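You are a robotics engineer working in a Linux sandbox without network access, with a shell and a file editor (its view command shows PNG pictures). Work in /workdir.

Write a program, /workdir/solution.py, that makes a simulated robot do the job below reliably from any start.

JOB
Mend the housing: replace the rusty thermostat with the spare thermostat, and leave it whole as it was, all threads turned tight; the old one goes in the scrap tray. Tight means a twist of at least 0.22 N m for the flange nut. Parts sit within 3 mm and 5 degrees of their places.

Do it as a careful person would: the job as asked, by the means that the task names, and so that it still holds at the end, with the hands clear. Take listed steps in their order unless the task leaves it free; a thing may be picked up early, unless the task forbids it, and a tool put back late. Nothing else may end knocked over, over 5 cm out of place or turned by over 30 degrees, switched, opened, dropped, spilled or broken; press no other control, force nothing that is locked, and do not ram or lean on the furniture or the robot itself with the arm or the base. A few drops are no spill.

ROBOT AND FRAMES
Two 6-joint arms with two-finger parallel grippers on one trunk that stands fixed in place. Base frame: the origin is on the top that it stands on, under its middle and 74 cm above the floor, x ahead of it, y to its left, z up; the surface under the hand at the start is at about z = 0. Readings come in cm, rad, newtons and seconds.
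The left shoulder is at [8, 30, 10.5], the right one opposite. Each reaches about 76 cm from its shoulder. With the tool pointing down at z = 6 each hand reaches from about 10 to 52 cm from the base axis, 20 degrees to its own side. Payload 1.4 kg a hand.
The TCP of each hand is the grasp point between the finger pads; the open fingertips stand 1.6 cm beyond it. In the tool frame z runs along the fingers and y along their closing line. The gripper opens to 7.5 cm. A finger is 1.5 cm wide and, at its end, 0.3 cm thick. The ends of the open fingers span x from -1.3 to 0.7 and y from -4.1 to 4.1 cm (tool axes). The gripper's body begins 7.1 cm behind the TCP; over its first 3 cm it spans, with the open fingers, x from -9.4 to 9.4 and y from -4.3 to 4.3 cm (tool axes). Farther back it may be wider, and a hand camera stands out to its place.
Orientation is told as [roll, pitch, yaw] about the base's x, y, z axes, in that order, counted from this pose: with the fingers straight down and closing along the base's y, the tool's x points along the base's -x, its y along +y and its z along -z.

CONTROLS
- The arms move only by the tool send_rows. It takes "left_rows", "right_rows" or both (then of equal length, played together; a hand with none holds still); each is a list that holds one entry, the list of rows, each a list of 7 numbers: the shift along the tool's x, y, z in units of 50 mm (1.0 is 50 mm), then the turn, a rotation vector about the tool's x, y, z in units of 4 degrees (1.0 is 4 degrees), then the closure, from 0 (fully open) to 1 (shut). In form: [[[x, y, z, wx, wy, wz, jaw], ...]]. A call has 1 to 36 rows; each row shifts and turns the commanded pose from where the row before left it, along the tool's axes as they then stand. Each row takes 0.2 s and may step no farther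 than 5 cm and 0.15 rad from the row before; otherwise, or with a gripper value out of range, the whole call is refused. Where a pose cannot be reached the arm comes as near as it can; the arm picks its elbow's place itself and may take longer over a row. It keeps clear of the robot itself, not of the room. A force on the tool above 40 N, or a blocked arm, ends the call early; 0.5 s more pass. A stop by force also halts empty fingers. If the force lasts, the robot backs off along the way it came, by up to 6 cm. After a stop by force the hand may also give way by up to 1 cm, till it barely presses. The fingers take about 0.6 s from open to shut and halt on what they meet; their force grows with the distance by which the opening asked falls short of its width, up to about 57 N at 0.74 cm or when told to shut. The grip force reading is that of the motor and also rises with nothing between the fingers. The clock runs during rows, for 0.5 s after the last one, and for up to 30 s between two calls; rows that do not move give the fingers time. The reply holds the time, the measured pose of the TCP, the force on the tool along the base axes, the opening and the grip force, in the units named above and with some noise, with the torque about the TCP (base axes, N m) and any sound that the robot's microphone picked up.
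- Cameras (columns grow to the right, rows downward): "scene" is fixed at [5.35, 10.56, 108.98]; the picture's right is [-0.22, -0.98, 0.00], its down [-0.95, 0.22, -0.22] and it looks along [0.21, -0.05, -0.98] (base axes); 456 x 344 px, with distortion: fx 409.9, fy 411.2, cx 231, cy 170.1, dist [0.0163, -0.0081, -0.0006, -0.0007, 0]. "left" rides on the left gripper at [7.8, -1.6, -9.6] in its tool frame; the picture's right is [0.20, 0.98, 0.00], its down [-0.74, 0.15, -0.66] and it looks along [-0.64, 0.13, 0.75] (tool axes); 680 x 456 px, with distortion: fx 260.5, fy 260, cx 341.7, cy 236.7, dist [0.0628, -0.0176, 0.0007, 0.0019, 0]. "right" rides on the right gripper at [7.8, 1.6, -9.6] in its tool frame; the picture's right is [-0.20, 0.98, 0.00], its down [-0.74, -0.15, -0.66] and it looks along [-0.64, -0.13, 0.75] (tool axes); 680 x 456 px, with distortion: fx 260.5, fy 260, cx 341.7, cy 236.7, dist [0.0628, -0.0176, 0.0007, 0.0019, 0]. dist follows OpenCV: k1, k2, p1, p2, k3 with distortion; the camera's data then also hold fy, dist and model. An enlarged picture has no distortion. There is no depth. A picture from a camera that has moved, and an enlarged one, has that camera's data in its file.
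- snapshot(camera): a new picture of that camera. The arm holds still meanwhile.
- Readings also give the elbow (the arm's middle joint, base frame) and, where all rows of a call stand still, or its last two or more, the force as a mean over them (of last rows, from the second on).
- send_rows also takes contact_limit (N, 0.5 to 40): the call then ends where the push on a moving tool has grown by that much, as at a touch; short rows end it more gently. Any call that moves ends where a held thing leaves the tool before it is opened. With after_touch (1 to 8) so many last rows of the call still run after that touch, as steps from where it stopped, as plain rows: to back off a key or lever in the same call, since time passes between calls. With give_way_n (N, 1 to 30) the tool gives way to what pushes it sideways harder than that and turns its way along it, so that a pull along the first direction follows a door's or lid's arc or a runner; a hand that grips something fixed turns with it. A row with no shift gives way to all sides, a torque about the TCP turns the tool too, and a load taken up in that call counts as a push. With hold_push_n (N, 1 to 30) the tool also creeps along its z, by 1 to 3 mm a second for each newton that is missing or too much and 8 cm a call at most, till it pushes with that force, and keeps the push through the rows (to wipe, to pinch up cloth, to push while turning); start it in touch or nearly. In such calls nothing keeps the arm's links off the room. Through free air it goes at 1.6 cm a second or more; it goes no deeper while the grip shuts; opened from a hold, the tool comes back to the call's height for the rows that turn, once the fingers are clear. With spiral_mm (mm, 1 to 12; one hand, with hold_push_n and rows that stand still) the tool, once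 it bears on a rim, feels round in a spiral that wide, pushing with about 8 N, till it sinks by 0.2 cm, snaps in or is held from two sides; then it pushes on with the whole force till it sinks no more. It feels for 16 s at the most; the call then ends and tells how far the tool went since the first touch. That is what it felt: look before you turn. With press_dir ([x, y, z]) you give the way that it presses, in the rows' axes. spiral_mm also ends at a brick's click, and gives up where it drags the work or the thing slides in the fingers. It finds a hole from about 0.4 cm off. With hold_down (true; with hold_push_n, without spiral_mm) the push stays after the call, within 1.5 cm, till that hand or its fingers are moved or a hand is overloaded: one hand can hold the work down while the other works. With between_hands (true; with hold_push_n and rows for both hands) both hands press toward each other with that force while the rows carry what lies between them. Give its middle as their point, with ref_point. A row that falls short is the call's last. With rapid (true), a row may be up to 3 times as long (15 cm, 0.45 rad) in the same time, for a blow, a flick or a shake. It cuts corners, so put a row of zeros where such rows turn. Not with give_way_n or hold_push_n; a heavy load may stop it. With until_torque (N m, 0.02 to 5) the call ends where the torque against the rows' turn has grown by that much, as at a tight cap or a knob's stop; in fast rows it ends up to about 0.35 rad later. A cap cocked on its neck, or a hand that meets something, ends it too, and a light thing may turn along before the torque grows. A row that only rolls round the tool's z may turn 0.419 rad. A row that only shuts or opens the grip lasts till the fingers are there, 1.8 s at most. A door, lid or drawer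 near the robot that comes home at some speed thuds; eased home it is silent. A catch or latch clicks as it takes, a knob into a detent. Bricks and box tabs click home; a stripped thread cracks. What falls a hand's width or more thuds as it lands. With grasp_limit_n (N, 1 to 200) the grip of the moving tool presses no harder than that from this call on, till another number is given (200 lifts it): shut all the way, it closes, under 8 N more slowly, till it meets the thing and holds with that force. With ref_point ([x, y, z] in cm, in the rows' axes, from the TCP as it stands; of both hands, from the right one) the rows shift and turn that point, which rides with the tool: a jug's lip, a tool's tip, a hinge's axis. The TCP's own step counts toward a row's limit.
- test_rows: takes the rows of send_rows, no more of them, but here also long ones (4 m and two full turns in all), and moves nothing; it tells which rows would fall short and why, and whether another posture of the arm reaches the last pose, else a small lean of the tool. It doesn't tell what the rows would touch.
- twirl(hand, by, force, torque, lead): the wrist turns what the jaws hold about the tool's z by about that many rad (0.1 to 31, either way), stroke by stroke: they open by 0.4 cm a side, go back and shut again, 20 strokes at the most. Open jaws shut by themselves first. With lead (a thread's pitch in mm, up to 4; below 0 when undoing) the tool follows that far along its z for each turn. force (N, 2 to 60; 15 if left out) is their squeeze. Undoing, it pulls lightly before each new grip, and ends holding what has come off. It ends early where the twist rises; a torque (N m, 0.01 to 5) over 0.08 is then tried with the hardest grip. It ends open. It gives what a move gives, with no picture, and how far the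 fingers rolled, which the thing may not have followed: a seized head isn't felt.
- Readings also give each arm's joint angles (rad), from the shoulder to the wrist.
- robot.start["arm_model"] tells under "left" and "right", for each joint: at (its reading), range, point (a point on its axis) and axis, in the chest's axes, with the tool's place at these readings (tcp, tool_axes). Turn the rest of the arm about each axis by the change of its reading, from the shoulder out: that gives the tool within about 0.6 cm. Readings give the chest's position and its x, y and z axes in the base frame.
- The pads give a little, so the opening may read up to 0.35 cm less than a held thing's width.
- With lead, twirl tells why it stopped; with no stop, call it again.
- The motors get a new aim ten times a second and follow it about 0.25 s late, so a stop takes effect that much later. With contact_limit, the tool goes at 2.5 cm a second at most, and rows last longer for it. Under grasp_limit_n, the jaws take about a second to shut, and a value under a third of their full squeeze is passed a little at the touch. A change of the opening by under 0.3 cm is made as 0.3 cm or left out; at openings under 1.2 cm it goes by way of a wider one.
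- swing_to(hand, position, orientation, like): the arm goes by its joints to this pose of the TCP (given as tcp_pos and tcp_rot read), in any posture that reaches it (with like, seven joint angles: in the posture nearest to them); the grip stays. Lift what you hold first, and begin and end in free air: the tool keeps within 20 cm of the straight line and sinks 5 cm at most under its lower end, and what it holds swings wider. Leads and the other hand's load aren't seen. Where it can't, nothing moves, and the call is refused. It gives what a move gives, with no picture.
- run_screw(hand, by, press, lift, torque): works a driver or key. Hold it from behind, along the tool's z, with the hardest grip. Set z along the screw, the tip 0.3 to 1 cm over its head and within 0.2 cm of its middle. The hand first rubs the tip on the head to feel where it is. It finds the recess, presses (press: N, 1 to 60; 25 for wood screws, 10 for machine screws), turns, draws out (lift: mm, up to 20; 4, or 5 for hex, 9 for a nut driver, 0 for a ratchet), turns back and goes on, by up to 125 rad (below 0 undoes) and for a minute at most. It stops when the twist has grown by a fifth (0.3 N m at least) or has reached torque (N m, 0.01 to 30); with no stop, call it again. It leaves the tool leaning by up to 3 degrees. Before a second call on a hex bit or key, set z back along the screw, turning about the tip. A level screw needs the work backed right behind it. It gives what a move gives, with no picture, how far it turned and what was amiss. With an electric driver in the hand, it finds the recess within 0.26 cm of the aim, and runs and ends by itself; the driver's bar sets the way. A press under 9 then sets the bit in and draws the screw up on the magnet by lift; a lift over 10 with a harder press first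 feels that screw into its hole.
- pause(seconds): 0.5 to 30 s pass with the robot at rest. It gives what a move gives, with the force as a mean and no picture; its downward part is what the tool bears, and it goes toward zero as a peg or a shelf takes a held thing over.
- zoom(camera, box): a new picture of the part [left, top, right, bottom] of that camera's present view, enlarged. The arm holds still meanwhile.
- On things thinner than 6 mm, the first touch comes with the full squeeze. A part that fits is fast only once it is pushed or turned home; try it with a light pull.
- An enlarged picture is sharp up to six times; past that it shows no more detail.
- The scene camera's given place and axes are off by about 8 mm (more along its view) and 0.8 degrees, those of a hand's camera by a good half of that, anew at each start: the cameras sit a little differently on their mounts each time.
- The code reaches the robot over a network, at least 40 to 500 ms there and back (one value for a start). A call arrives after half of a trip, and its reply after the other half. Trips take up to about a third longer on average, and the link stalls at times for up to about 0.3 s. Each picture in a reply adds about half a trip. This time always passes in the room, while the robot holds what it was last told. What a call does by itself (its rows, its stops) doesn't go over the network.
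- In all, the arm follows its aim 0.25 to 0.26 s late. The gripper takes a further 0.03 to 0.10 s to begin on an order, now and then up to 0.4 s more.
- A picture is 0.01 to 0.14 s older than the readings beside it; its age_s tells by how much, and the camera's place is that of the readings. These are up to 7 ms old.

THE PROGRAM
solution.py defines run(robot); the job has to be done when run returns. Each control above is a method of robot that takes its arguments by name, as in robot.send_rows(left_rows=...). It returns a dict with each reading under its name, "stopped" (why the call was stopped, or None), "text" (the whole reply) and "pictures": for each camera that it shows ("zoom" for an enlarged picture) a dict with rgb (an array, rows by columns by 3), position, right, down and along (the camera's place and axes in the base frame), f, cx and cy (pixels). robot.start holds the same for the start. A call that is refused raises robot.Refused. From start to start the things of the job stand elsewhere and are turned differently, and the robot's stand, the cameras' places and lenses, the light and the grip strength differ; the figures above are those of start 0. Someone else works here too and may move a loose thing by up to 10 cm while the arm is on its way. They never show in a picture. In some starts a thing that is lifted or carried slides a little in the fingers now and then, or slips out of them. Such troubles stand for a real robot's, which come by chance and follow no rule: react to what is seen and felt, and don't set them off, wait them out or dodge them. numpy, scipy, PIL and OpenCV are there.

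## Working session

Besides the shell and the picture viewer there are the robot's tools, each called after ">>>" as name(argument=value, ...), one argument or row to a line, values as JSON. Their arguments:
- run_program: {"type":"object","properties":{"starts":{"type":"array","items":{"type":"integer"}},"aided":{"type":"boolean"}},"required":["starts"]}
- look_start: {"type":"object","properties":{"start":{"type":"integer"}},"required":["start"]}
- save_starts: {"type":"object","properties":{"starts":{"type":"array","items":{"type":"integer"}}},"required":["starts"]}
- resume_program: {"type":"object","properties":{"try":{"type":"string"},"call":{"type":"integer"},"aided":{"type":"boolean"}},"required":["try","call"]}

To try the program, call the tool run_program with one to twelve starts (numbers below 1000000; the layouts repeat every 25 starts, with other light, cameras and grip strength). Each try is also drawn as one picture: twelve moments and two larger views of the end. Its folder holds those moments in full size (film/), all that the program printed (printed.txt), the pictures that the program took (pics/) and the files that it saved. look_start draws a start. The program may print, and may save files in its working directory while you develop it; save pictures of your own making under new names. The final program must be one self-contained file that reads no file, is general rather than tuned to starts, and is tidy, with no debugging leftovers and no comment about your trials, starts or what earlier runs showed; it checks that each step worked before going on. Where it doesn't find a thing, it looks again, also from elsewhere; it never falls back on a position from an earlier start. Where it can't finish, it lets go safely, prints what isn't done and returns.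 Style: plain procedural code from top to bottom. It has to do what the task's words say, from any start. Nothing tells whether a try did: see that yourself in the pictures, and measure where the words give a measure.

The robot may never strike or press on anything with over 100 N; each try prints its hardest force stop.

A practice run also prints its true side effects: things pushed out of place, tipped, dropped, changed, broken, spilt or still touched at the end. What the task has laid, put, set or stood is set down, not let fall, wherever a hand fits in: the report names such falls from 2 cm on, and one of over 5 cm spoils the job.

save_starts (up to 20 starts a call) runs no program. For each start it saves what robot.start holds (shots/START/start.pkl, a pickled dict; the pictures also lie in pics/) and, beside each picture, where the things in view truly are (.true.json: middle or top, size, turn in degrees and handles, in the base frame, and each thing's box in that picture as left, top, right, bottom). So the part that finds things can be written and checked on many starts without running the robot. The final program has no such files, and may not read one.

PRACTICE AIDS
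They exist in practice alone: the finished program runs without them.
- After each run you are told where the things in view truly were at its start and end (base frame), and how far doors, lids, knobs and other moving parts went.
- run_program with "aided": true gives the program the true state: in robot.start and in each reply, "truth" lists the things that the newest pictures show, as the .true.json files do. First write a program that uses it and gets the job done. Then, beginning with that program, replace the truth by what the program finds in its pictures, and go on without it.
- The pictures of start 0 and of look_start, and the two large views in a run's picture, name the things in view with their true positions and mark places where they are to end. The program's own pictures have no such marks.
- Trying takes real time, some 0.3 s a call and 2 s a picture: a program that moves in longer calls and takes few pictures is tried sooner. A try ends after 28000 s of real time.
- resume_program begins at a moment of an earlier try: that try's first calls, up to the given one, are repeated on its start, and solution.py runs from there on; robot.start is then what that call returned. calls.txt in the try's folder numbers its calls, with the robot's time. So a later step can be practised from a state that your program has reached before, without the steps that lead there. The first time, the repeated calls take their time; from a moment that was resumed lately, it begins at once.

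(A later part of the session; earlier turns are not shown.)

```bash
cd /workdir && cat src/c_fit.py src/d_arm.py
```

```text
# ---------------------------------------------------------------- fitting models to pictures

def camera_pose(picture):
    return frame(picture['position'], np.c_[picture['right'], picture['down'], picture['along']])


def project(view, points):
    return points[..., :2] / points[..., 2:] * view['f'] + [view['cx'], view['cy']]


def sample(image, pixels):
    shape = pixels.shape[:-1]
    flat = pixels.reshape(len(pixels), -1, 2).astype('f4')
    values = cv2.remap(image, flat, None, cv2.INTER_LINEAR, borderMode=cv2.BORDER_REPLICATE)
    return values.reshape(shape + image.shape[2:])


def edge_maps(view):
    """Colour gradients and, for eight edge directions, the nearest edge pixel."""
    if 'gradient' not in view:
        image = cv2.GaussianBlur(np.sqrt(view['rgb'].astype('f4') / 255), (0, 0), 1.)
        gx, gy = cv2.Sobel(image, -1, 1, 0) / 8, cv2.Sobel(image, -1, 0, 1) / 8
        floor = max(.006, 3.2 * float(np.median(np.abs(gx).max(2))))
        edges = cv2.Canny((gx * 1e4).astype('i2'), (gy * 1e4).astype('i2'), floor * 1e4, floor * 1.6e4,
                          L2gradient=True) > 0
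        angle = np.degrees(np.arctan2(2 * (gx * gy).sum(2), (gx * gx - gy * gy).sum(2))) / 2
        nearest = np.full((8, *edges.shape, 2), -1e3, 'f4')
        for k in range(8):
            chosen = edges & (np.abs(wrap(angle - 22.5 * k, 180)) < 19)
            if chosen.any():
                labels = cv2.distanceTransformWithLabels((~chosen).astype('u1'), cv2.DIST_L2, 3,
                                                         labelType=cv2.DIST_LABEL_PIXEL)[1]
                nearest[k] = np.argwhere(chosen)[:, ::-1][labels - 1]
        view.update(gradient=np.dstack([gx, gy]), nearest=nearest, floor=floor)
    return view


def outline(view, parts, others=(), gap=5.):
    """Points on the visible edges of the parts, and the edges' directions, in the camera's frame.

    parts and others are lists of (model, pose in the camera's frame); others only hide.
    """
    rows = [np.zeros((0, 8))]
    for i, (model, pose) in enumerate(parts):
        eye = np.r_[inv(pose)[:3, 3], 1]
        for j, body in enumerate(model):
            if body['show'] == 'none':
                continue
            front = body['faces'] @ eye > 0
            ends = apply(pose, body['points'])[body['edges']]
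            ends = ends[((front[:, 0] != front[:, 1]) | front[:, 0] & body['sharp']) & (ends[..., 2] > 1).all(1)]
            if len(ends):
                length = norm(np.diff(project(view, ends), axis=1)[:, 0], axis=1)
                total = np.cumsum(length)
                at = np.arange(gap / 2, total[-1], gap)
                k = np.searchsorted(total, at)
                along = ends[k, 1] - ends[k, 0]
                share = .03 + .94 * (total[k] - at) / length[k]
                rows.append(np.c_[ends[k, 0] + along * share[:, None], along, np.tile([i, j], (len(k), 1))])
    rows = np.vstack(rows)
    pixels = project(view, rows[:, :3])
    rows = rows[(pixels > 4).all(1) & (pixels < np.array(view['rgb'].shape[1::-1]) - 5).all(1)]
    for i, (model, pose) in enumerate([*parts, *others]):
        eye = inv(pose)[:3, 3]
        for j, body in enumerate(model):
            if body['planes'] is None:
                continue
            rays = rows[:, :3] @ pose[:3, :3]
            hidden = entry(body, eye, rays, -.004) < 1
            own = rows[:, 6] == i
            close = np.flatnonzero(own & ~hidden & (norm(eye + rays - body['middle'], axis=1) < body['radius']))
            hidden[close] = (np.c_[eye + rays[close], np.ones(len(close))] @ body['planes'].T).max(1) < .004
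            rows = rows[~hidden | own & (rows[:, 7] == j)]
    return rows[:, :3], rows[:, 3:6]


def edge_normals(view, points, directions):
    along = project(view, points + 1e-3 * directions) - project(view, points)
    return np.c_[-along[:, 1], along[:, 0]] / (norm(along, axis=1)[:, None] + 1e-12)


def edge_offsets(view, pixels, normals, reach):
    """How far along each normal the picture's edge lies, and how clear it is (0 to 1)."""
    steps = np.arange(-reach - .5, reach + .6, .5)
    tangents = np.c_[normals[:, 1], -normals[:, 0]]
    line = pixels[:, None] + normals[:, None] * steps[None, :, None]
    slope = np.mean([np.concatenate([sample(view['gradient'][..., c:c + 3], line + k * tangents[:, None])
                                     for c in (0, 3)], 2) for k in (-1.5, 0, 1.5)], 0)
    across, along = (norm(slope[..., :3] * d[:, None, :1] + slope[..., 3:] * d[:, None, 1:], axis=2)
                     for d in (normals, tangents))
    middle = across[:, 1:-1]
    peak = (middle >= across[:, :-2]) & (middle > across[:, 2:]) & (middle > 2 * along[:, 1:-1])
    merit = (peak & (middle > view['floor'])) * np.minimum(middle, .05) ** .7
    merit = merit * np.exp(-1.6 * (steps[1:-1] / reach) ** 2)
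    i, k = np.arange(len(pixels)), merit.argmax(1) + 1
    bend = np.minimum(across[i, k - 1] - 2 * across[i, k] + across[i, k + 1], -1e-9)
    offsets = steps[k] + np.clip(.25 * (across[i, k - 1] - across[i, k + 1]) / bend, -.5, .5)
    return offsets, (merit.max(1) > 0) * np.minimum(across[i, k] / .025, 1)


def edge_samples(shots, pose, count):
    """For each shot: its view, the camera from the group's frame, and edge points and normals."""
    found = []
    for view, camera, parts, others in shots:
        seen = inv(camera) @ pose
        points, directions = outline(edge_maps(view), [(m, seen @ p) for m, p in parts],
                                     [(m, inv(camera) @ p) for m, p in others], 4.)
        keep = np.linspace(0, len(points) - 1, min(len(points), count // len(shots))).astype(int)
        if len(keep):
            found.append((view, seen, apply(inv(seen), points[keep]),
                          edge_normals(view, points[keep], directions[keep])))
    return found


def pixel_slopes(view, seen, moved, normals):
    """Pixels of group points, and how they shift along the normals with the group's twist."""
    points = apply(seen, moved)
    points[..., 2] = np.maximum(points[..., 2], 1)
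    depth = points[..., 2:]
    away = -(normals * points[..., :2]).sum(-1, keepdims=True) / depth
    slope = np.concatenate([np.broadcast_to(normals, moved[..., :2].shape), away], -1) * view['f'] / depth
    slope = slope @ seen[:3, :3]
    return project(view, points), np.concatenate([slope, np.cross(moved, slope)], -1)


def search(shots, pose, sigma, starts):
    """Slide many random guesses onto the nearest edges; return the best few distinct twists."""
    samples = edge_samples(shots, pose, 260)
    count = sum(len(points) for _, _, points, _ in samples)
    if count < 12:
        return [np.zeros(6)]
    x = np.random.default_rng(0).normal(size=(starts, 6)) * sigma * np.linspace(0, 1.5, starts)[:, None] ** .5
    span = np.sqrt(np.mean(np.concatenate([
        ((pixel_slopes(view, seen, points, normals)[1] * sigma) ** 2).sum(1)
        for view, seen, points, normals in samples])))
    for reach in np.geomspace(np.clip(span / 2, 3, 25), 1.5, 14):
        turns = Rotation.from_rotvec(x[:, 3:]).as_matrix()
        matrix, vector, merit = np.diag(sigma ** -2.)[None], -x / sigma ** 2, 0
        for view, seen, points, normals in samples:
            pixels, slopes = pixel_slopes(view, seen, points @ turns.transpose(0, 2, 1) + x[:, None, :3], normals)
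            at = np.clip(pixels.round().astype(int), 0, np.array(view['rgb'].shape[1::-1]) - 1)
            bins = np.round(np.degrees(np.arctan2(normals[:, 1], normals[:, 0])) / 22.5).astype(int) % 8
            miss = view['nearest'][bins[None], at[..., 1], at[..., 0]] - pixels
            weight = 1 / (1 + (miss ** 2).sum(2) / reach ** 2 / 2) ** 2
            weighted = slopes.transpose(0, 2, 1) * (weight * 150 / count / reach ** 2)[:, None]
            matrix = matrix + weighted @ slopes
            vector = vector + (weighted @ (miss * normals).sum(2)[..., None])[..., 0]
            merit = merit + weight.sum(1) / count
        x = x + np.linalg.solve(matrix, vector[..., None])[..., 0]
    order = np.argsort(-merit + .003 * ((x / sigma) ** 2).sum(1))
    best = [order[0]]
    for k in order[1:]:
        if len(best) < 3 and merit[k] > .85 * merit[best[0]] and norm((x[best] - x[k]) / sigma, axis=1).min() > .5:
            best.append(k)
    return x[best]


def refine(shots, pose, sigma, x):
    """Fit to a fraction of a pixel; return the twist and the share of the edges that match."""
    match = 0.
    for reach in (4., 2.5, 2.):
        samples = edge_samples(shots, pose @ twist(x), 1200)
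        if sum(len(points) for _, _, points, _ in samples) < 12:
            return x, 0.
        slopes, offsets, clear = [], [], []
        for view, seen, points, normals in samples:
            pixels, slope = pixel_slopes(view, seen, points, normals)
            offset, weight = edge_offsets(view, pixels, normals, reach)
            slopes.append(slope), offsets.append(offset), clear.append(weight)
        slopes, offsets, clear = map(np.concatenate, (slopes, offsets, clear))
        step = np.zeros(6)
        for _ in range(4):
            miss = offsets - slopes @ step
            weighted = slopes.T * (clear / (1 + (3 * miss / reach) ** 2) * .3)
            step = np.linalg.solve(weighted @ slopes + np.diag(sigma ** -2.), weighted @ offsets - x / sigma ** 2)
        x = untwist(twist(x) @ twist(step))
        match = float(np.mean((clear > 0) * (.5 + .5 * clear) * np.exp(-(miss / 1.3) ** 2)))
    return x, match


def fit(shots, pose, sigma, starts=60):
    """Fit the pose of a rigid group of parts, and tell how well it matches (0 to 1).

    Each shot is (view, camera pose, parts, others): the parts' poses are in the group's frame,
    all other poses in one common frame. sigma is the doubt about the pose in its own axes.
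    """
    results = [refine(shots, pose, sigma, x) for x in search(shots, pose, sigma, starts)]
    x, match = max(results, key=lambda r: r[1] - .002 * ((r[0] / sigma) ** 2).sum())
    return pose @ twist(x), match


# ---------------------------------------------------------------- the arms and their errors

JOINTS = [0, 1, 3, 4, 5, 6]
FULL_WIDTH = 7.5
PLAY = np.radians(.14)      # slack of the shoulder's upright joint, to either side
LAG = np.radians([.22, .2, .18, .18, .15, .18])     # how far friction and slack hold each joint back
# Doubt about the terms of a hand's error: joint offsets, slack, tool, base, and what comes and goes.
PASSING_DOUBT = np.radians([.08, .04, .05, .15, .1, .07])
ERROR_DOUBT = np.r_[np.radians([.8, 1, 1, 1.7, 1.7, 3.2, .05]), spread(.15, .15, .15, .3, .3, .3),
                    spread(.8, .8, .3, .5, .5, 1.5), PASSING_DOUBT]

link = {}       # the robot
hands = {}      # name: what is known of that hand
things = {}     # name: model, pose, and what carries it


class Trouble(Exception):
    """A step could not be done."""


def shoulder(hand):
    return apply(hand['chest'], hand['points'][0])


def forward(hand, q):
    """The tool's pose at these joint angles, and its Jacobian."""
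    pose, points, axes = hand['chest'], [], []
    for axis, point, angle in zip(hand['axes'], hand['points'], q - hand['zero']):
        points.append(apply(pose, point))
        axes.append(pose[:3, :3] @ axis)
        turn = cv2.Rodrigues(axis * angle)[0]
        pose = pose @ frame(point - turn @ point, turn)
    pose = pose @ hand['tool']
    return pose, np.vstack([np.cross(axes, pose[:3, 3] - points).T, np.transpose(axes)])


def gap_between(pose, target):
    """The shift and turn from one pose to another, along the base's axes."""
    return np.r_[target[:3, 3] - pose[:3, 3], cv2.Rodrigues(target[:3, :3] @ pose[:3, :3].T)[0][:, 0]]


def shifted(pose, gap):
    return frame(pose[:3, 3] + gap[:3], cv2.Rodrigues(gap[3:])[0] @ pose[:3, :3])


def joints_for(hand, target, q=None):
    """Joint angles for this pose of the tool, whether or not they lie within the joints' ranges."""
    if q is None:
        azimuth = heading(target[:3, 3] - shoulder(hand))
        q = np.r_[np.radians(azimuth), 0, 1.7, 1.3, 1.57, np.radians(wrap(azimuth - heading(-target[:3, 0])))]
    scale = np.array([1, 1, 1, 20, 20, 20])
    for _ in range(25):
        pose, jacobian = forward(hand, q)
        gap, jacobian = gap_between(pose, target) * scale, jacobian * scale[:, None]
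        if norm(gap) < .003:
            return q
        step = np.linalg.solve(jacobian.T @ jacobian + .1 * np.eye(6), jacobian.T @ gap)
        q = q + step * min(1, .4 / np.abs(step).max())
    return np.full(6, 9.)


def error_terms(hand, q, slack=0.):
    """How each term of the error model shifts and turns the tool."""
    pose, jacobian = forward(hand, q)
    base = np.eye(6)
    base[:3, 3:] = np.cross(np.eye(3), pose[:3, 3] - shoulder(hand)).T
    return np.hstack([jacobian, jacobian[:, :1] * slack, np.kron(np.eye(2), pose[:3, :3]), base, jacobian])


def reading_for(hand, target):
    """The reading at which the tool truly has this pose, and the joint angles there."""
    read, q = shifted(target, gap_between(hand['pose'], hand['read'])), None
    for _ in range(2):
        q = joints_for(hand, read, q)
        error = error_terms(hand, q) @ hand['error']
        read = frame(target[:3, 3] - error[:3], cv2.Rodrigues(-error[3:])[0] @ target[:3, :3])
    return read, q


def set_reading(hand, read):
    """Take in the tool's read pose and work out its true one."""
    q = joints_for(hand, read, hand['q'])
    hand['slack'] = float(np.clip(hand['slack'] + (q[0] - hand['q'][0]) / PLAY, -1, 1))
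    hand['travel'] += norm(q - hand['q'])
    hand.update(read=read, q=q, pose=shifted(read, error_terms(hand, q, hand['slack']) @ hand['error']))


def age_error(hand):
    """Forget the passing part of the error, the more the farther the arm has moved."""
    keep = np.r_[np.ones(len(ERROR_DOUBT) - 6), np.full(6, .9 * np.exp(-hand['travel'] / .5))]
    hand['error'] = hand['error'] * keep
    hand['doubt'] = hand['doubt'] * np.outer(keep, keep) + np.diag((1 - keep ** 2) * ERROR_DOUBT ** 2)
    hand['travel'] = 0.
    set_reading(hand, hand['read'])


def learn_error(hand, true):
    """Update the error model with a measured pose of the tool (a Kalman step)."""
    terms = error_terms(hand, hand['q'], hand['slack'])
    gain = hand['doubt'] @ terms.T @ inv(terms @ hand['doubt'] @ terms.T
                                         + np.diag(spread(.01, .01, .01, .07, .07, .07) ** 2))
    hand['error'] = hand['error'] + gain @ (gap_between(hand['read'], true) - terms @ hand['error'])
    hand['doubt'] = hand['doubt'] - gain @ terms @ hand['doubt']
    set_reading(hand, hand['read'])


def pose_doubt(hand):
    """Standard deviations of the tool's true pose, along its own axes."""
    terms = np.kron(np.eye(2), hand['pose'][:3, :3].T) @ error_terms(hand, hand['q'])
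    return np.sqrt(np.diag(terms @ hand['doubt'] @ terms.T))


def read_pose(reply, name):
    return frame(reply[name + '_tcp_pos'], Rotation.from_euler('xyz', reply[name + '_tcp_rot']).as_matrix() @ TOOL_DOWN)


def new_hand(name, start):
    model, lens = start['arm_model'][name], start['pictures'][name]
    axes = np.array(model['axis'])[JOINTS]
    mount = inv(read_pose(start, name)) @ camera_pose(lens)
    error = np.zeros(len(ERROR_DOUBT))
    error[6] = -PLAY
    return dict(name=name, chest=frame(start['chest position'], np.transpose(start['chest axes'])),
                axes=axes / norm(axes, axis=1)[:, None], points=np.array(model['point'])[JOINTS],
                zero=np.array(model['at'])[JOINTS], ranges=np.array(model['range'])[JOINTS],
                tool=frame(model['tcp'], Rotation.from_matrix(np.transpose(model['tool_axes'])).as_matrix()),
                q=np.array(model['at'])[JOINTS], error=error, doubt=np.diag(ERROR_DOUBT ** 2), slack=0., travel=0.,
                lens=lens, given_mount=mount, mount=mount, jaw=0., aim=read_pose(start, name),
                drag=np.zeros(6), sag=np.zeros(6))


def take_in(reply):
    for name, hand in hands.items():
        set_reading(hand, read_pose(reply, name))
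        hand.update(width=reply[name + '_width'], force=np.array(reply[name + '_contact_force']),
                    torque=np.array(reply[name + '_torque']))
    return reply


def pose_of(name):
    """The pose of a hand or a thing; what is held or stacked moves with its carrier."""
    if name is None:
        return EYE
    return hands[name]['pose'] if name in hands else pose_of(things[name]['on']) @ things[name]['pose']


def put(name, pose, on=None):
    """Note a thing's pose in the base frame, and what carries it."""
    things[name].update(pose=inv(pose_of(on)) @ pose, on=on)


def tool_pose(place, yaw, tilt=0., toward=0.):
    """The tool pointing down, its camera opposite the heading yaw, leaning by tilt toward a heading."""
    lean = cv2.Rodrigues(np.cross(level(toward), UP) * np.radians(tilt))[0]
    return frame(place, lean @ frame(yaw=yaw)[:3, :3] @ TOOL_DOWN)


def raised(pose, height):
    return frame((0, 0, height)) @ pose


def miss(pose, target):
    """How far apart two poses of the tool are; a degree counts as 0.6 mm."""
    gap = gap_between(pose, target)
    return norm(gap[:3]) + 3.5 * norm(gap[3:])


# ---------------------------------------------------------------- moving

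def send(hand, rows, **options):
    """Play rows and keep track of the commanded pose; tell whether they all ran."""
    for first in range(0, len(rows), 36):
        chunk = np.array(rows[first:first + 36], float)
        reply = take_in(link['robot'].send_rows(**{hand['name'] + '_rows': [chunk.tolist()]}, **options))
        hand['jaw'] = chunk[-1, 6]
        for row in chunk:
            hand['aim'] = hand['aim'] @ twist(np.r_[row[:3] * 5, np.radians(row[3:6] * 4)])
        if reply['stopped']:
            hand['aim'] = hand['read']
            return False
    return True


def rows_between(pose, target, jaw):
    """Rows that lead straight from one commanded pose to another."""
    shift, rotation = np.split(untwist(inv(pose) @ target), 2)
    count = int(max(1, np.ceil(norm(shift) / 3), np.ceil(norm(rotation) / .147)))
    return [[*(cv2.Rodrigues(-rotation * k / count)[0] @ shift / count / 5), *np.degrees(rotation / count) / 4, jaw]
            for k in range(count)]


def jaw_rows(width):
    return [[0, 0, 0, 0, 0, 0, 1 - width / FULL_WIDTH]]


def set_jaws(hand, width, force=200):
    return send(hand, jaw_rows(width) * 2, grasp_limit_n=force)


def true_joints(hand):
    return hand['q'] + np.r_[hand['error'][6] * hand['slack'], np.zeros(5)]


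def follow(hand, path, width=None):
    """Go through these true poses, aiming off for friction and sag; first set the jaws, if a width is given."""
    rows = [] if width is None else jaw_rows(width)
    jaw, aim, before = rows[0][6] if rows else hand['jaw'], hand['aim'], true_joints(hand)
    for pose in path:
        read, q = reading_for(hand, pose)
        hand['drag'] = np.where(np.abs(q - before) > 7e-4, np.sign(q - before) * LAG, hand['drag'])
        ahead = shifted(read, forward(hand, q)[1] @ (hand['drag'] + hand['sag']))
        rows += rows_between(aim, ahead, jaw)
        aim, before = ahead, q
    return send(hand, rows)


def note_sag(hand, target, share=1.):
    """In free air, what the joints fall short by is added to their aims, up to a bound."""
    short = reading_for(hand, target)[1] - true_joints(hand)
    hand['sag'] = np.clip(hand['sag'] + share * np.clip(short, -.012, .012), -.025, .025)


def line(pose, target, step):
    gap = gap_between(pose, target)
    count = int(max(1, np.ceil(norm(gap[:3]) / step), np.ceil(norm(gap[3:]) / .13)))
    return [shifted(pose, gap * k / count) for k in range(1, count + 1)]


def trim(hand, target, within):
    """Correct the hand's pose in free air until it is within so much of the target."""
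    for _ in range(6):
        if miss(hand['pose'], target) < within:
            break
        note_sag(hand, target, .7)
        if not follow(hand, [target]):
            break
    return miss(hand['pose'], target) < 2 * within


def move(hand, target, within=.3, step=1.):
    """Go straight to a nearby pose."""
    return follow(hand, line(hand['pose'], target, step)) and trim(hand, target, within)


# ---------------------------------------------------------------- finding a way

POST = lathe([(3.5, z) for z in range(0, 60, 2)], sides=12)
BODY = [solid(block(-9.4, 9.4, -4.3, 4.3, -11.5, -7.1), 'dark'), solid(block(-9.4, 2, -7.5, 7.5, -20, -8.5), 'dark')]


def reach_to_spare(hand, pose):
    """How many degrees the joints have left at this pose; below zero it is out of reach."""
    q = reading_for(hand, pose)[1]
    return float(np.degrees(np.minimum(q - hand['ranges'][:, 0], hand['ranges'][:, 1] - q).min()))


def load_of(hand):
    return next((name for name, thing in things.items() if thing['on'] == hand['name']), None)


def obstacles(*skip):
    """Points on all that stands in the hands' way."""
    return np.vstack([POST] + [apply(pose_of(name), thing['points']) for name, thing in things.items()
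                               if thing['pose'] is not None and thing['on'] not in hands and name not in skip])


def hand_solids(width, load=None, held=None):
    """The solids of a gripper and of what it holds, in the tool's frame."""
    return BODY + finger_model(width) + ([solid(apply(held, things[load]['points']), '')] if load else [])


def room(solids, pose, points):
    """The gap between these solids at this pose and the nearest of the points."""
    local = apply(inv(pose), points)
    gap = 6.
    for body in solids:
        near = local[norm(local - body['middle'], axis=1) < body['radius'] + gap]
        if len(near):
            gap = min(gap, (near @ body['planes'][:, :3].T + body['planes'][:, 3]).max(1).min())
    return gap


def aloft(hand, pose, height):
    """The pose raised to a height, leaning outward as far as the wrist needs; None if out of reach."""
    place = np.r_[pose[:2, 3], max(height, pose[2, 3])]
    outward = np.cross(level(heading(place - shoulder(hand))), UP)
    for tilt in np.radians(np.arange(0, 50, 4)):
        leaning = frame(place, cv2.Rodrigues(outward * tilt)[0] @ pose[:3, :3])
        if reach_to_spare(hand, leaning) > 1:
            return leaning


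def route(hand, target, height):
    """Up, across at this height and down again, in short steps of the joints."""
    poses = [aloft(hand, hand['pose'], z) for z in np.arange(height, hand['pose'][2, 3], -3)[::-1]]
    poses += [aloft(hand, target, z) for z in np.arange(height, target[2, 3], -3)]
    if any(pose is None for pose in poses):
        return None
    corners = [true_joints(hand)] + [reading_for(hand, pose)[1] for pose in poses + [target]]
    path = []
    for a, b in zip(corners, corners[1:]):
        gap = gap_between(forward(hand, a)[0], forward(hand, b)[0])
        count = int(max(1, np.ceil(norm(gap[:3]) / 2.4), np.ceil(max(norm(gap[3:]), np.abs(b - a).max()) / .125)))
        for q in np.linspace(a, b, count + 1)[1:]:
            path.append(shifted(forward(hand, q)[0], error_terms(hand, q) @ hand['error']))
    return path[:-1] + [target]


def travel(hand, target, within=.3):
    """Go to a pose by the lowest way that keeps clear of everything."""
    load = load_of(hand)
    solids, points = hand_solids(hand['width'], load, load and things[load]['pose']), obstacles()
    corners = np.vstack([body['points'] for body in solids])
    best, way = -np.inf, None
    for height in range(0, 28, 2):
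        path = route(hand, target, height)
        if path is None:
            continue
        poses = [hand['pose']] + [step for a, b in zip([hand['pose']] + path, path) for step in line(a, b, 1.3)]
        gaps = np.array([[room(solids, pose, points), apply(pose, corners)[:, 2].min() - CLUTTER_HEIGHT]
                         for pose in poses])
        places = np.array([pose[:2, 3] for pose in poses])
        wanted = np.min([np.full(gaps.shape, 1.5)] + [gaps[k] - .3 + norm(places - places[k], axis=1)[:, None] * [.3, 1.5]
                                                      for k in (0, -1)], 0)
        if (gaps - wanted).min() > best:
            best, way = (gaps - wanted).min(), path
        if best > 0:
            break
    if best < -1:
        raise Trouble(f"the {hand['name']} hand has no clear way")
    return follow(hand, way) and trim(hand, target, within)
```

```bash
cd /workdir && cat src/e_see.py src/f_carry.py src/g_nut.py
```

```text
# ---------------------------------------------------------------- looking

def enlarge(hand, box):
    view = link['robot'].zoom(camera=hand['name'], box=[float(b) for b in box])['pictures']['zoom']
    set_reading(hand, camera_pose(view) @ inv(hand['given_mount']))
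    return view


def look(hand, centre, radius):
    """An enlarged picture of what lies within radius of this point."""
    lens = hand['lens']
    size = np.array(lens['rgb'].shape[1::-1])
    point = apply(inv(hand['pose'] @ hand['mount']), centre)
    half = np.minimum(lens['f'] * radius / max(point[2], 3) * size / size[1], size / 2)
    middle = np.clip(project(lens, point), half, size - half)
    return enlarge(hand, [*(middle - half), *(middle + half)])


def gripper(hand):
    return [(PALM, hand['pose']), (finger_model(hand['width']), hand['pose'])]


def shot(hand, view, names, origin, base=EYE):
    """What fit needs of one picture: these things as a group with that origin, in the frame base."""
    others = [(things[n]['model'], pose_of(n)) for n in things if n not in names and things[n]['pose'] is not None]
    for each in hands.values():
        others += gripper(each)
    return (view, inv(base) @ hand['pose'] @ hand['mount'],
            [(things[n]['model'], inv(origin) @ pose_of(n)) for n in names], [(m, inv(base) @ p) for m, p in others])


def calibrate_camera(hand):
    """Find where the camera truly sits from the outlines of the fingers."""
    pivot, shots = frame(hand['given_mount'][:3, 3]), []
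    for width, box in ((FULL_WIDTH, (130, 150, 570, 445)), (4.1, (240, 150, 440, 284)), (1.5, (240, 150, 440, 284))):
        set_jaws(hand, width)
        shots.append((enlarge(hand, box), hand['given_mount'], [(finger_model(hand['width']), inv(pivot))], [(PALM, EYE)]))
    pose, match = fit(shots, pivot, spread(.35, .35, .35, .3, .3, .3))
    hand['mount'] = pivot @ inv(pose) @ hand['given_mount']
    return match


def stack():
    """The housing and the parts on it that can't turn."""
    return ['housing'] + [n for n in ('gasket', 'elbow') if things[n]['on'] == 'housing']


def in_view(hand, point):
    seen = apply(inv(hand['pose'] @ hand['mount']), point)
    size = np.array(hand['lens']['rgb'].shape[1::-1])
    return seen[2] > 3 and (np.abs(project(hand['lens'], seen) / size - .5) < .47).all()


def locate_hand(hand):
    """Measure the hand's true pose against the housing; tell whether that worked."""
    centre = apply(pose_of('housing'), (0, 0, 4))
    if not in_view(hand, centre):
        return False
    view = look(hand, centre, 10)
    age_error(hand)
    sigma = np.maximum(1.5 * pose_doubt(hand), spread(.15, .15, .15, .5, .5, .5))
    pose, match = fit([shot(hand, view, stack(), hand['pose'], hand['pose'])], EYE, sigma,
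                      100 if sigma[:3].max() > .3 else 25)
    if match > .5:
        learn_error(hand, hand['pose'] @ inv(pose))
    return match > .5


def measure(hand, name, sigma, axes=None):
    """Measure a thing where it is thought to be; tell whether it is there.

    sigma is the doubt about its pose, along its own axes or the given ones.
    """
    thing = things[name]
    view = look(hand, apply(pose_of(name), thing['middle']), thing['radius'] + 1 + 2 * sigma[:2].max())
    before = pose_of(name)
    origin = frame(apply(before, thing['middle']), before[:3, :3] if axes is None else axes)
    found, match = fit([shot(hand, view, [name], origin)], origin, sigma)
    if match < .5:
        return False
    pose = found @ inv(origin) @ before
    turn = yaw_of(inv(before) @ pose)
    put(name, pose @ frame(yaw=wrap(turn, thing['period']) - turn), thing['on'])
    return True


# ---------------------------------------------------------------- picking and placing

def pinch(x, z, yaw=0., lean=0.):
    """A grip whose fingertips reach down to the height z at x; it leans about its closing line."""
    tips = tool_pose((x, 0, z + .7 * abs(np.sin(np.radians(lean)))), yaw, lean, yaw)
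    return tips @ frame((0, 0, -TIP))


def pinches(x, z, yaws, leans=(0, 10, -10, 20, -20, 30, -30), cost=0.):
    return [(cost + abs(lean) * .8, pinch(x, z, yaw, lean)) for yaw in yaws for lean in leans]


def add_thing(name, model, pose=None, on=None, period=360, **handling):
    """handling: its grips, its width in the jaws, their opening and force, and how far it must rise to be free."""
    points = surface_points(model)
    middle = (points.max(0) + points.min(0)) / 2
    things[name] = dict(model=model, pose=pose, on=on, period=period, points=points, middle=middle,
                        radius=norm(points - middle, axis=1).max(), top=points[:, 2].max(), **handling)


def workable(hand, name, pose, grip, rise):
    """Whether the hand can take or leave a thing at this pose with this grip."""
    if min(reach_to_spare(hand, raised(pose @ grip, z)) for z in (rise + .3, 0)) < 2:
        return False
    points = obstacles(name)
    if norm(pose[:2, 3] - pose_of('housing')[:2, 3]) < 6:
        return room(BODY, pose @ grip, points) > 1
    return room(hand_solids(things[name]['opening']), pose @ grip, points) > 1.5


def rise_at(name, pose):
    on_housing = norm(pose[:2, 3] - pose_of('housing')[:2, 3]) < 6
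    return things[name]['rise'] if on_housing else 1.


def plan_carry(name, start, goals, choices=None):
    """The easiest hand, grip and goal to carry a thing; goals are (cost, pose). None if there is none."""
    choices = choices or [(hand, cost, grip) for hand in hands.values() for cost, grip in things[name]['grips']
                          if workable(hand, name, start, grip, rise_at(name, start))]
    options = [(cost + extra + norm(start[:2, 3] - shoulder(hand)[:2]) / 2, i, k)
               for i, (hand, cost, _) in enumerate(choices) for k, (extra, goal) in enumerate(goals)
               if norm(goal[:2, 3] - shoulder(hand)[:2]) < 58]
    for _, i, k in sorted(options):
        (hand, _, grip), goal = choices[i], goals[k][1]
        if workable(hand, name, goal, grip, rise_at(name, goal)):
            return hand, grip, goal


def bench_places(name, start):
    """Free places on the bench for a thing, near ones first."""
    thing, places = things[name], []
    points = obstacles(name)[:, :2]
    for x in range(16, 39, 2):
        for y in range(-48, 49, 2):
            gap = norm(points - (x, y), axis=1).min() - thing['radius']
            if gap > 3.5 and bench_is_free((x, y), thing['radius'] + 2):
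                places.append((norm(start[:2, 3] - (x, y)) + max(0, 6 - gap), frame((x, y, 0), yaw=yaw_of(start))))
    return sorted(places, key=lambda place: place[0])


def holds(hand, name):
    """Check the grip, and measure how the thing lies in the fingers."""
    if abs(hand['width'] - things[name]['width']) > .4:
        return False
    return measure(hand, name, spread(.3, .05, .3, 1.5, 6, 2), hand['pose'][:3, :3])


def sight(hand, name):
    """Measure a thing that lies within sight of the hand."""
    locate_hand(hand)
    on_housing = things[name]['on'] == 'housing'
    return measure(hand, name, spread(.1, .1, .05, .5, .5, 4) if on_housing else spread(.5, .5, .3, .7, .7, 6))


def pick(hand, name, grip):
    """Take a thing and lift it free; tell whether the hand has it."""
    thing = things[name]
    over = 2.2 if thing['on'] == 'housing' else thing['top'] + 1.2 + TIP - grip[2, 3]
    set_jaws(hand, thing['opening'])
    travel(hand, aloft(hand, pose_of(name) @ grip, (pose_of(name) @ grip)[2, 3] + over))
    if not sight(hand, name):
        return False
    move(hand, raised(pose_of(name) @ grip, min(over, 2.2)), .15)
    if move(hand, pose_of(name) @ grip, .15, .6) and sight(hand, name) and move(hand, pose_of(name) @ grip, .1):
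        pose = pose_of(name)
        set_jaws(hand, 0, thing['force'])
        put(name, pose, hand['name'])
        move(hand, raised(hand['pose'], rise_at(name, pose)), .3, .4)
        if holds(hand, name):
            return True
    return False


def carried_to(name, pose):
    """The pose of the hand that brings its load to this pose."""
    return pose @ inv(things[name]['pose'])


def press_down(hand, target, depth=.7):
    """Aim below a pose until something bears the hand, then ease off; give the height at which it stopped."""
    for extra in np.arange(depth, depth + 1.1, .5):
        follow(hand, line(hand['pose'], raised(target, -extra), .2))
        if hand['pose'][2, 3] - target[2, 3] + extra > .4:
            break
    height = hand['pose'][2, 3] - target[2, 3]
    follow(hand, [raised(hand['pose'], -.05)])
    return height


def let_go(hand, name, on=None):
    put(name, pose_of(name), on)
    set_jaws(hand, things[name]['opening'])


def withdraw(hand, height):
    """Lift the open hand straight up."""
    target = aloft(hand, hand['pose'], hand['pose'][2, 3] + height)
    follow(hand, line(hand['pose'], target, .8))


def set_down(hand, name, goal):
    """Stand the held thing on the bench, its rest or the tray; tell whether it is there."""
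    travel(hand, carried_to(name, raised(goal, 1.)))
    locate_hand(hand)
    if not holds(hand, name):
        return False
    move(hand, carried_to(name, raised(goal, .5)), .2)
    print('press', press_down(hand, carried_to(name, goal)))
    let_go(hand, name)
    withdraw(hand, 2.2)
    return sight(hand, name)


# ---------------------------------------------------------------- the nuts

NUT_OPEN = 2.           # the jaws' opening between two strokes
PITCH = .125
NUT_FREE = STUD_TOP - .27       # an undone nut rests on the stud's tip at this height
NUT_GRIP = frame((.2, 0, .27 + TIP), TOOL_DOWN)


def stud(side, height, yaw=0.):
    """The pose of a nut on one of the studs; yaw is counted in the base frame."""
    return frame(apply(pose_of('housing'), (0, side * STUD_Y, height)), yaw=yaw)


def choose_strokes(side):
    """The hand, and the sixth of a turn through which it has most room to work this nut."""
    solids, points, options = hand_solids(NUT_OPEN), obstacles('nut +', 'nut -'), []
    points = points[(points[:, 2] > NUT_SEAT + .2) & (norm(points[:, :2] - stud(side, 0)[:2, 3], axis=1) > .6)]
    outward = yaw_of(pose_of('housing')) + 90 * side
    for hand in hands.values():
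        for first in outward + np.arange(-94, 35, 2):
            spare = min(reach_to_spare(hand, stud(side, z, yaw) @ NUT_GRIP)
                        for z in (NUT_SEAT, STUD_TOP + .8) for yaw in (first, first + 60))
            if spare > 1:
                gaps = [room(solids, stud(side, NUT_SEAT, yaw) @ NUT_GRIP, points) for yaw in first + np.arange(0, 61, 10)]
                options.append((np.minimum(gaps, .6).mean() + .05 * min(spare, 3) - abs(first + 30 - outward) / 1000,
                                hand['name'], first))
    if not options:
        raise Trouble('neither hand reaches a nut')
    return hands[max(options)[1]], max(options)[2]


def swing(hand, side, height, yaw, width=None, step=7.6):
    """Turn the hand about the stud to this yaw, after setting the jaws."""
    now = yaw + wrap(heading(-hand['pose'][:3, 0]) - yaw)
    yaws = np.linspace(now, yaw, max(1, int(round(abs(yaw - now) / step))) + 1)[1:]
    return follow(hand, [stud(side, height, each) @ NUT_GRIP for each in yaws], width)


def view_nut(hand, name, first, height):
    """Measure the hand and the nut, from the end of the stroke where the pipe doesn't hide it."""
    side = things[name]['side']
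    swing(hand, side, height, first + 60 * (side < 0), NUT_OPEN)
    locate_hand(hand)
    return measure(hand, name, spread(.05, .05, .1, 1, 1, 15))


def reach_nut(hand, name, first):
    """Bring the open fingers down round a nut that is on its stud."""
    side = things[name]['side']
    over = stud(side, STUD_TOP + .6, first + 30 - 15 * side) @ NUT_GRIP
    set_jaws(hand, NUT_OPEN)
    travel(hand, over)
    locate_hand(hand)
    trim(hand, over, .1)
    move(hand, raised(over, pose_of(name)[2, 3] - STUD_TOP - .6), .1, .5)


def stroke(hand, name, first, way):
    """Grip the nut by its flats and turn it to the end of the stroke; way is 1 to undo it, -1 to do it up."""
    side, height, end = things[name]['side'], pose_of(name)[2, 3], first + 30 + 30 * way
    begin = end - way * ((way * (end - yaw_of(pose_of(name))) - 3) % 60 + 3)
    swing(hand, side, height, begin, NUT_OPEN)
    grip = stud(side, height, begin) @ NUT_GRIP
    note_sag(hand, grip, .3)
    trim(hand, grip, .2)
    done = swing(hand, side, height, end, 0)
    turned = wrap(heading(-hand['pose'][:3, 0]) - begin)
    put(name, stud(side, min(height + PITCH * turned / 360, NUT_FREE), begin + turned), 'housing')
    return done


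def undo_nut(name):
    """Unscrew a nut and lift it off its stud; give the hand that holds it."""
    side = things[name]['side']
    hand, first = choose_strokes(side)
    reach_nut(hand, name, first)
    for count in range(90):
        if count % 6 == 0 or count == 1:
            view_nut(hand, name, first, pose_of(name)[2, 3])
            show(hand, 'view ' + rel(pose_of(name)))
        stroke(hand, name, first, 1)
        show(hand, 'turn %d' % count)
        if pose_of(name)[2, 3] > NUT_FREE - .04:
            pose, gripping = pose_of(name), hand['pose']
            follow(hand, line(gripping, raised(gripping, .8), .2))
            show(hand, 'lift')
            if hand['pose'][2, 3] - gripping[2, 3] > .4:
                put(name, hand['pose'] @ inv(gripping) @ pose, hand['name'])
                return hand
            follow(hand, [gripping])
    raise Trouble('a nut does not come off')
```

```bash
cd /workdir && cat x4.py tools/dev.py mk.sh tools/load.py tools/fake.py t11.py
```

```text
def bench_is_free(xy, r):
    for t in link['truth']:
        if t['name'] in ('scrap tray','bench spanner','spanner rest','thermostat holder','leaflet','gasket rest'):
            d=np.abs(apply(inv(frame(t['centre'],yaw=t['yaw'])),(*xy,0))[:2])-np.array(t['size'][:2])/2
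            if norm(np.maximum(d,0))<r:return False
    return True
def make_things():
    add_thing('housing',HOUSING)
    add_thing('gasket',GASKET,frame((0,0,DECK_Z)),'housing',180,grips=pinches(4.5,-.25,[0])+pinches(-4.7,-.25,[0],cost=5),width=2.15,opening=3.4,force=12,rise=2.8)
    add_thing('elbow',ELBOW,frame((0,0,6.9)),'housing',grips=pinches(0,1.15,[0]),width=5.35,opening=6.4,force=50,rise=2.5)
    for n,side in(('nut +',1),('nut -',-1)):
        add_thing(n,NUT,stud0(side),'housing',60,grips=[(0,frame(yaw=y)@NUT_GRIP) for y in range(0,360,60)],width=1.25,opening=2.8,force=40,rise=1.,side=side)
    add_thing('spare',THERMOSTAT,period=180,grips=pinches(0,3.9,[0,180]),width=1.,opening=2.4,force=30,rise=4.)
def stud0(side):return frame((0,side*STUD_Y,NUT_SEAT))
def home(hand):
    s=np.sign(shoulder(hand)[1]);return tool_pose(shoulder(hand)*[1,1,0]+22*level(20*s)+16.5*UP,20*s)
def park(hand,name):
    held=inv(things[name]['pose']);here=pose_of(name)
    goals=[(c+abs(d)/10,g@frame(yaw=d)) for c,g in bench_places(name,here) for d in ((0,-60,60) if 'nut' in name else (0,))]
    goal=plan_carry(name,here,goals,[(hand,0,held)])[2];print('park',name,goal[:3,3],yaw_of(goal))
    print('down',set_down(hand,name,goal),pose_of(name)[:3,3],yaw_of(pose_of(name)))
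def run(robot):
    begin(robot);link['truth']=robot.start['truth']
    T={t['name']:t for t in robot.start['truth']}
    make_things();H=frame(np.array(T['green gasket']['centre'])*[1,1,0]);put('housing',H)
    t=T['spare thermostat'];put('spare',frame(np.array(t['centre'])*[1,1,0],yaw=t['yaw']))
    for h in hands.values():
        travel(h,home(h));print('cal',calibrate_camera(h));set_jaws(h,7.5)
    for h in hands.values():
        B=shoulder(h)*[1,1,0];az=heading(H[:3,3]-B)
        travel(h,aloft(h,tool_pose(H[:3,3]-15*level(az),az),18));print('loc',locate_hand(h));show(h)
        travel(h,home(h))
    for name in('nut -','nut +'):
        h=undo_nut(name);print('holds',holds(h,name),things[name]['pose'][:3,3]);checkpoint(name[-1]);print('CALL',name,_N)
        park(h,name);travel(h,home(h))
    checkpoint('nuts');print('CALL',_N)
    h,grip,goal=plan_carry('elbow',pose_of('elbow'),bench_places('elbow',pose_of('elbow')))
    print('pick',h['name'],pick(h,'elbow',grip),things['elbow']['pose']);show(h)
    print('down',set_down(h,'elbow',goal),pose_of('elbow')[:3,3],yaw_of(pose_of('elbow')))
    checkpoint('elbow');print('CALL',_N)
    h=hands['right'];set_jaws(h,7.5)
    for y,dx in((0,0),(60,0),(-40,0),(0,4)):
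        travel(h,aloft(h,tool_pose(H[:3,3]+dx*level(y),y),12.5));locate_hand(h);look(h,H[:3,3]+7*UP,6)
    checkpoint('end');print('CALL',_N)


# ================= development only =================
import pickle as _pk, time as _tm
np.set_printoptions(precision=2, suppress=True, linewidth=170)
_fit, _enlarge = fit, enlarge
_N = dict(fit=0, pic=0, call=0)
_take_in = take_in
def take_in(r):
    _N['call'] += 1; _N['t'] = r['t']
    if r['stopped'] or 'out of reach' in r['text']: print('STOP', _N, r['stopped'], [l for l in r['text'].split('\n') if 'reach' in l])
    return _take_in(r)
_measure, _locate = measure, locate_hand
def measure(hand, name, sigma, axes=None):
    b = pose_of(name); ok = _measure(hand, name, sigma, axes); g = gap_between(b, pose_of(name))
    print('  meas', name, ok, 'f%d m%.2f' % (_N['fit'], _M[0]), g[:3], np.degrees(g[3:]).round(1)); return ok
def locate_hand(hand):
    b = hand['pose']; n = _N['fit']; ok = _locate(hand); g = gap_between(b, hand['pose'])
    if n != _N['fit']: print('  loc', hand['name'], ok, 'f%d m%.2f' % (_N['fit'], _M[0]), g[:3], np.degrees(g[3:]).round(1))
    return ok
_M = [0]
def enlarge(hand, box):
    view = _enlarge(hand, box); _N['pic'] += 1; _N['call'] += 1; view['id'] = _N['pic']
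    _pk.dump(dict(view={k: v for k, v in view.items() if k != 'rgb'}, png=cv2.imencode('.png', view['rgb'])[1], hand=hand['name'],
                  hands={n: {k: v for k, v in h.items() if k != 'lens'} for n, h in hands.items()},
                  things={n: {k: v for k, v in t.items() if k in ('pose', 'on')} for n, t in things.items()}), open('p%03d.pkl' % _N['pic'], 'wb'))
    return view
def fit(shots, pose, sigma, starts=60):
    out, match = _fit(shots, pose, sigma, starts); _N['fit'] += 1; _M[0] = match
    for k, (view, camera, parts, others) in enumerate(shots):
        im = (255 * (view['rgb'] / 255.) ** .75).astype('u1')
        P, _ = outline(view, [(m, inv(camera) @ out @ p) for m, p in parts], [(m, inv(camera) @ p) for m, p in others], 6)
        for u, v in project(view, P): cv2.circle(im, (int(u * 16), int(v * 16)), 12, (255, 0, 0), -1, cv2.LINE_AA, 4)
        cv2.putText(im, 'f%d p%s m%.2f' % (_N['fit'], view.get('id'), match), (4, 34), 0, .7, (255, 255, 0), 2)
        cv2.imwrite('f%03d%s.jpg' % (_N['fit'], 'abcdefgh'[k] if k else ''), im[..., ::-1], [1, 88])
    return out, match
def rel(pose, base=None):
    p = inv(pose_of('housing') if base is None else base) @ pose
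    return '%s yaw %.1f tilt %.1f' % (p[:3, 3], yaw_of(p), tilt_of(p))
def show(hand, tag=''):
    p = hand['pose'] @ frame(axes=TOOL_DOWN)
    print(tag, rel(p), 'F', hand['force'], 'T', hand['torque'], 'w', hand['width'], 'fit', _N['fit'], 'pic', _N['pic'])
def begin(robot):
    link['robot'] = robot
    for n in ('left', 'right'): hands[n] = new_hand(n, robot.start)
    _take_in(robot.start)
def checkpoint(tag):
    _pk.dump(dict(hands=hands, things={n: {k: v for k, v in t.items() if k in ('pose', 'on')} for n, t in things.items()}), open('state_%s.pkl' % tag, 'wb'))
def restore(path):
    d = _pk.load(open(path, 'rb'))
    for n, h in d['hands'].items(): hands[n] = dict(h)
    for n, t in d['things'].items(): things[n].update(t)
#!/bin/bash
cd /workdir; cat src/[a-y]_*.py tools/dev.py "$@" > solution.py; python3 -m py_compile solution.py
import glob,pickle
for f in sorted(glob.glob('/workdir/src/[a-y]_*.py')):exec(compile(open(f).read(),f,'exec'))
exec(open('/workdir/tools/dbg.py').read())
"""A kinematic stand-in for the robot, to catch slips in the code before a real try."""
import pickle,json,glob,sys,os,numpy as np
from scipy.spatial.transform import Rotation as Rot
D=np.diag([-1.,1,-1])
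class Fake:
    Refused=ValueError
    def __init__(s,n):
        s.start=pickle.load(open('/workdir/shots/%d/start.pkl'%n,'rb'));T={}
        for f in glob.glob('/workdir/shots/%d/pics/*.true.json'%n):
            for t in json.load(open(f))['things']:T[t['name']]=t
        s.start['truth']=list(T.values());s.P={};s.M={};s.w={'left':7.5,'right':7.5};s.t=0;s.held=lambda h:0
        for h in s.w:
            P=np.eye(4);P[:3,3]=s.start[h+'_tcp_pos'];P[:3,:3]=Rot.from_euler('xyz',s.start[h+'_tcp_rot']).as_matrix()@D;s.P[h]=P
            c=s.start['pictures'][h];C=np.eye(4);C[:3,:]=np.c_[c['right'],c['down'],c['along'],c['position']];s.M[h]=np.linalg.inv(P)@C
    def send_rows(s,**k):
        for h in s.w:
            for r in k.get(h+'_rows',[[]])[0]:
                r=np.array(r);assert np.linalg.norm(r[:3])<=1 and np.radians(np.linalg.norm(r[3:6])*4)<=.15 and 0<=r[6]<=1
                T=np.eye(4);T[:3,3]=r[:3]*5;T[:3,:3]=Rot.from_rotvec(np.radians(r[3:6]*4)).as_matrix();s.P[h]=s.P[h]@T;s.w[h]=7.5*(1-r[6]);s.t+=.2
        s.t+=.8;o=dict(t=round(s.t,1),stopped=None,text='')
        for h in s.w:o.update({h+'_tcp_pos':s.P[h][:3,3],h+'_tcp_rot':Rot.from_matrix(s.P[h][:3,:3]@D).as_euler('xyz'),h+'_width':s.w[h],h+'_contact_force':[0,0,0],h+'_torque':[0,0,0]})
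        return o
    def zoom(s,camera,box):
        c=dict(s.start['pictures'][camera])
        if camera!='scene':C=s.P[camera]@s.M[camera];c.update(right=C[:3,0],down=C[:3,1],along=C[:3,2],position=C[:3,3])
        return dict(pictures=dict(zoom=c))
if __name__=='__main__':
    os.makedirs('/tmp/fake',exist_ok=True);os.chdir('/tmp/fake')
    G={};exec(compile(open('/workdir/solution.py').read(),'solution.py','exec'),G)
    G['fit']=lambda shots,pose,sigma,starts=60:(pose,.8)
    G['holds']=lambda h,n:True
    G['run'](Fake(int(sys.argv[1])))
exec(open('tools/load.py').read())
for s in (0,22,24,19):
  print(s)
  for f in sorted(glob.glob('runs/015_start%d/p*.pkl'%s))[8::3]:
    d=pickle.load(open(f,'rb'));h=d['hands'][d['hand']];g=gap_between(h['read'],h['aim'])
    print(f[-7:-4],d['hand'][0],g[:3],np.degrees(g[3:]).round(1),'sag',np.degrees(h['sag']).round(1))
```

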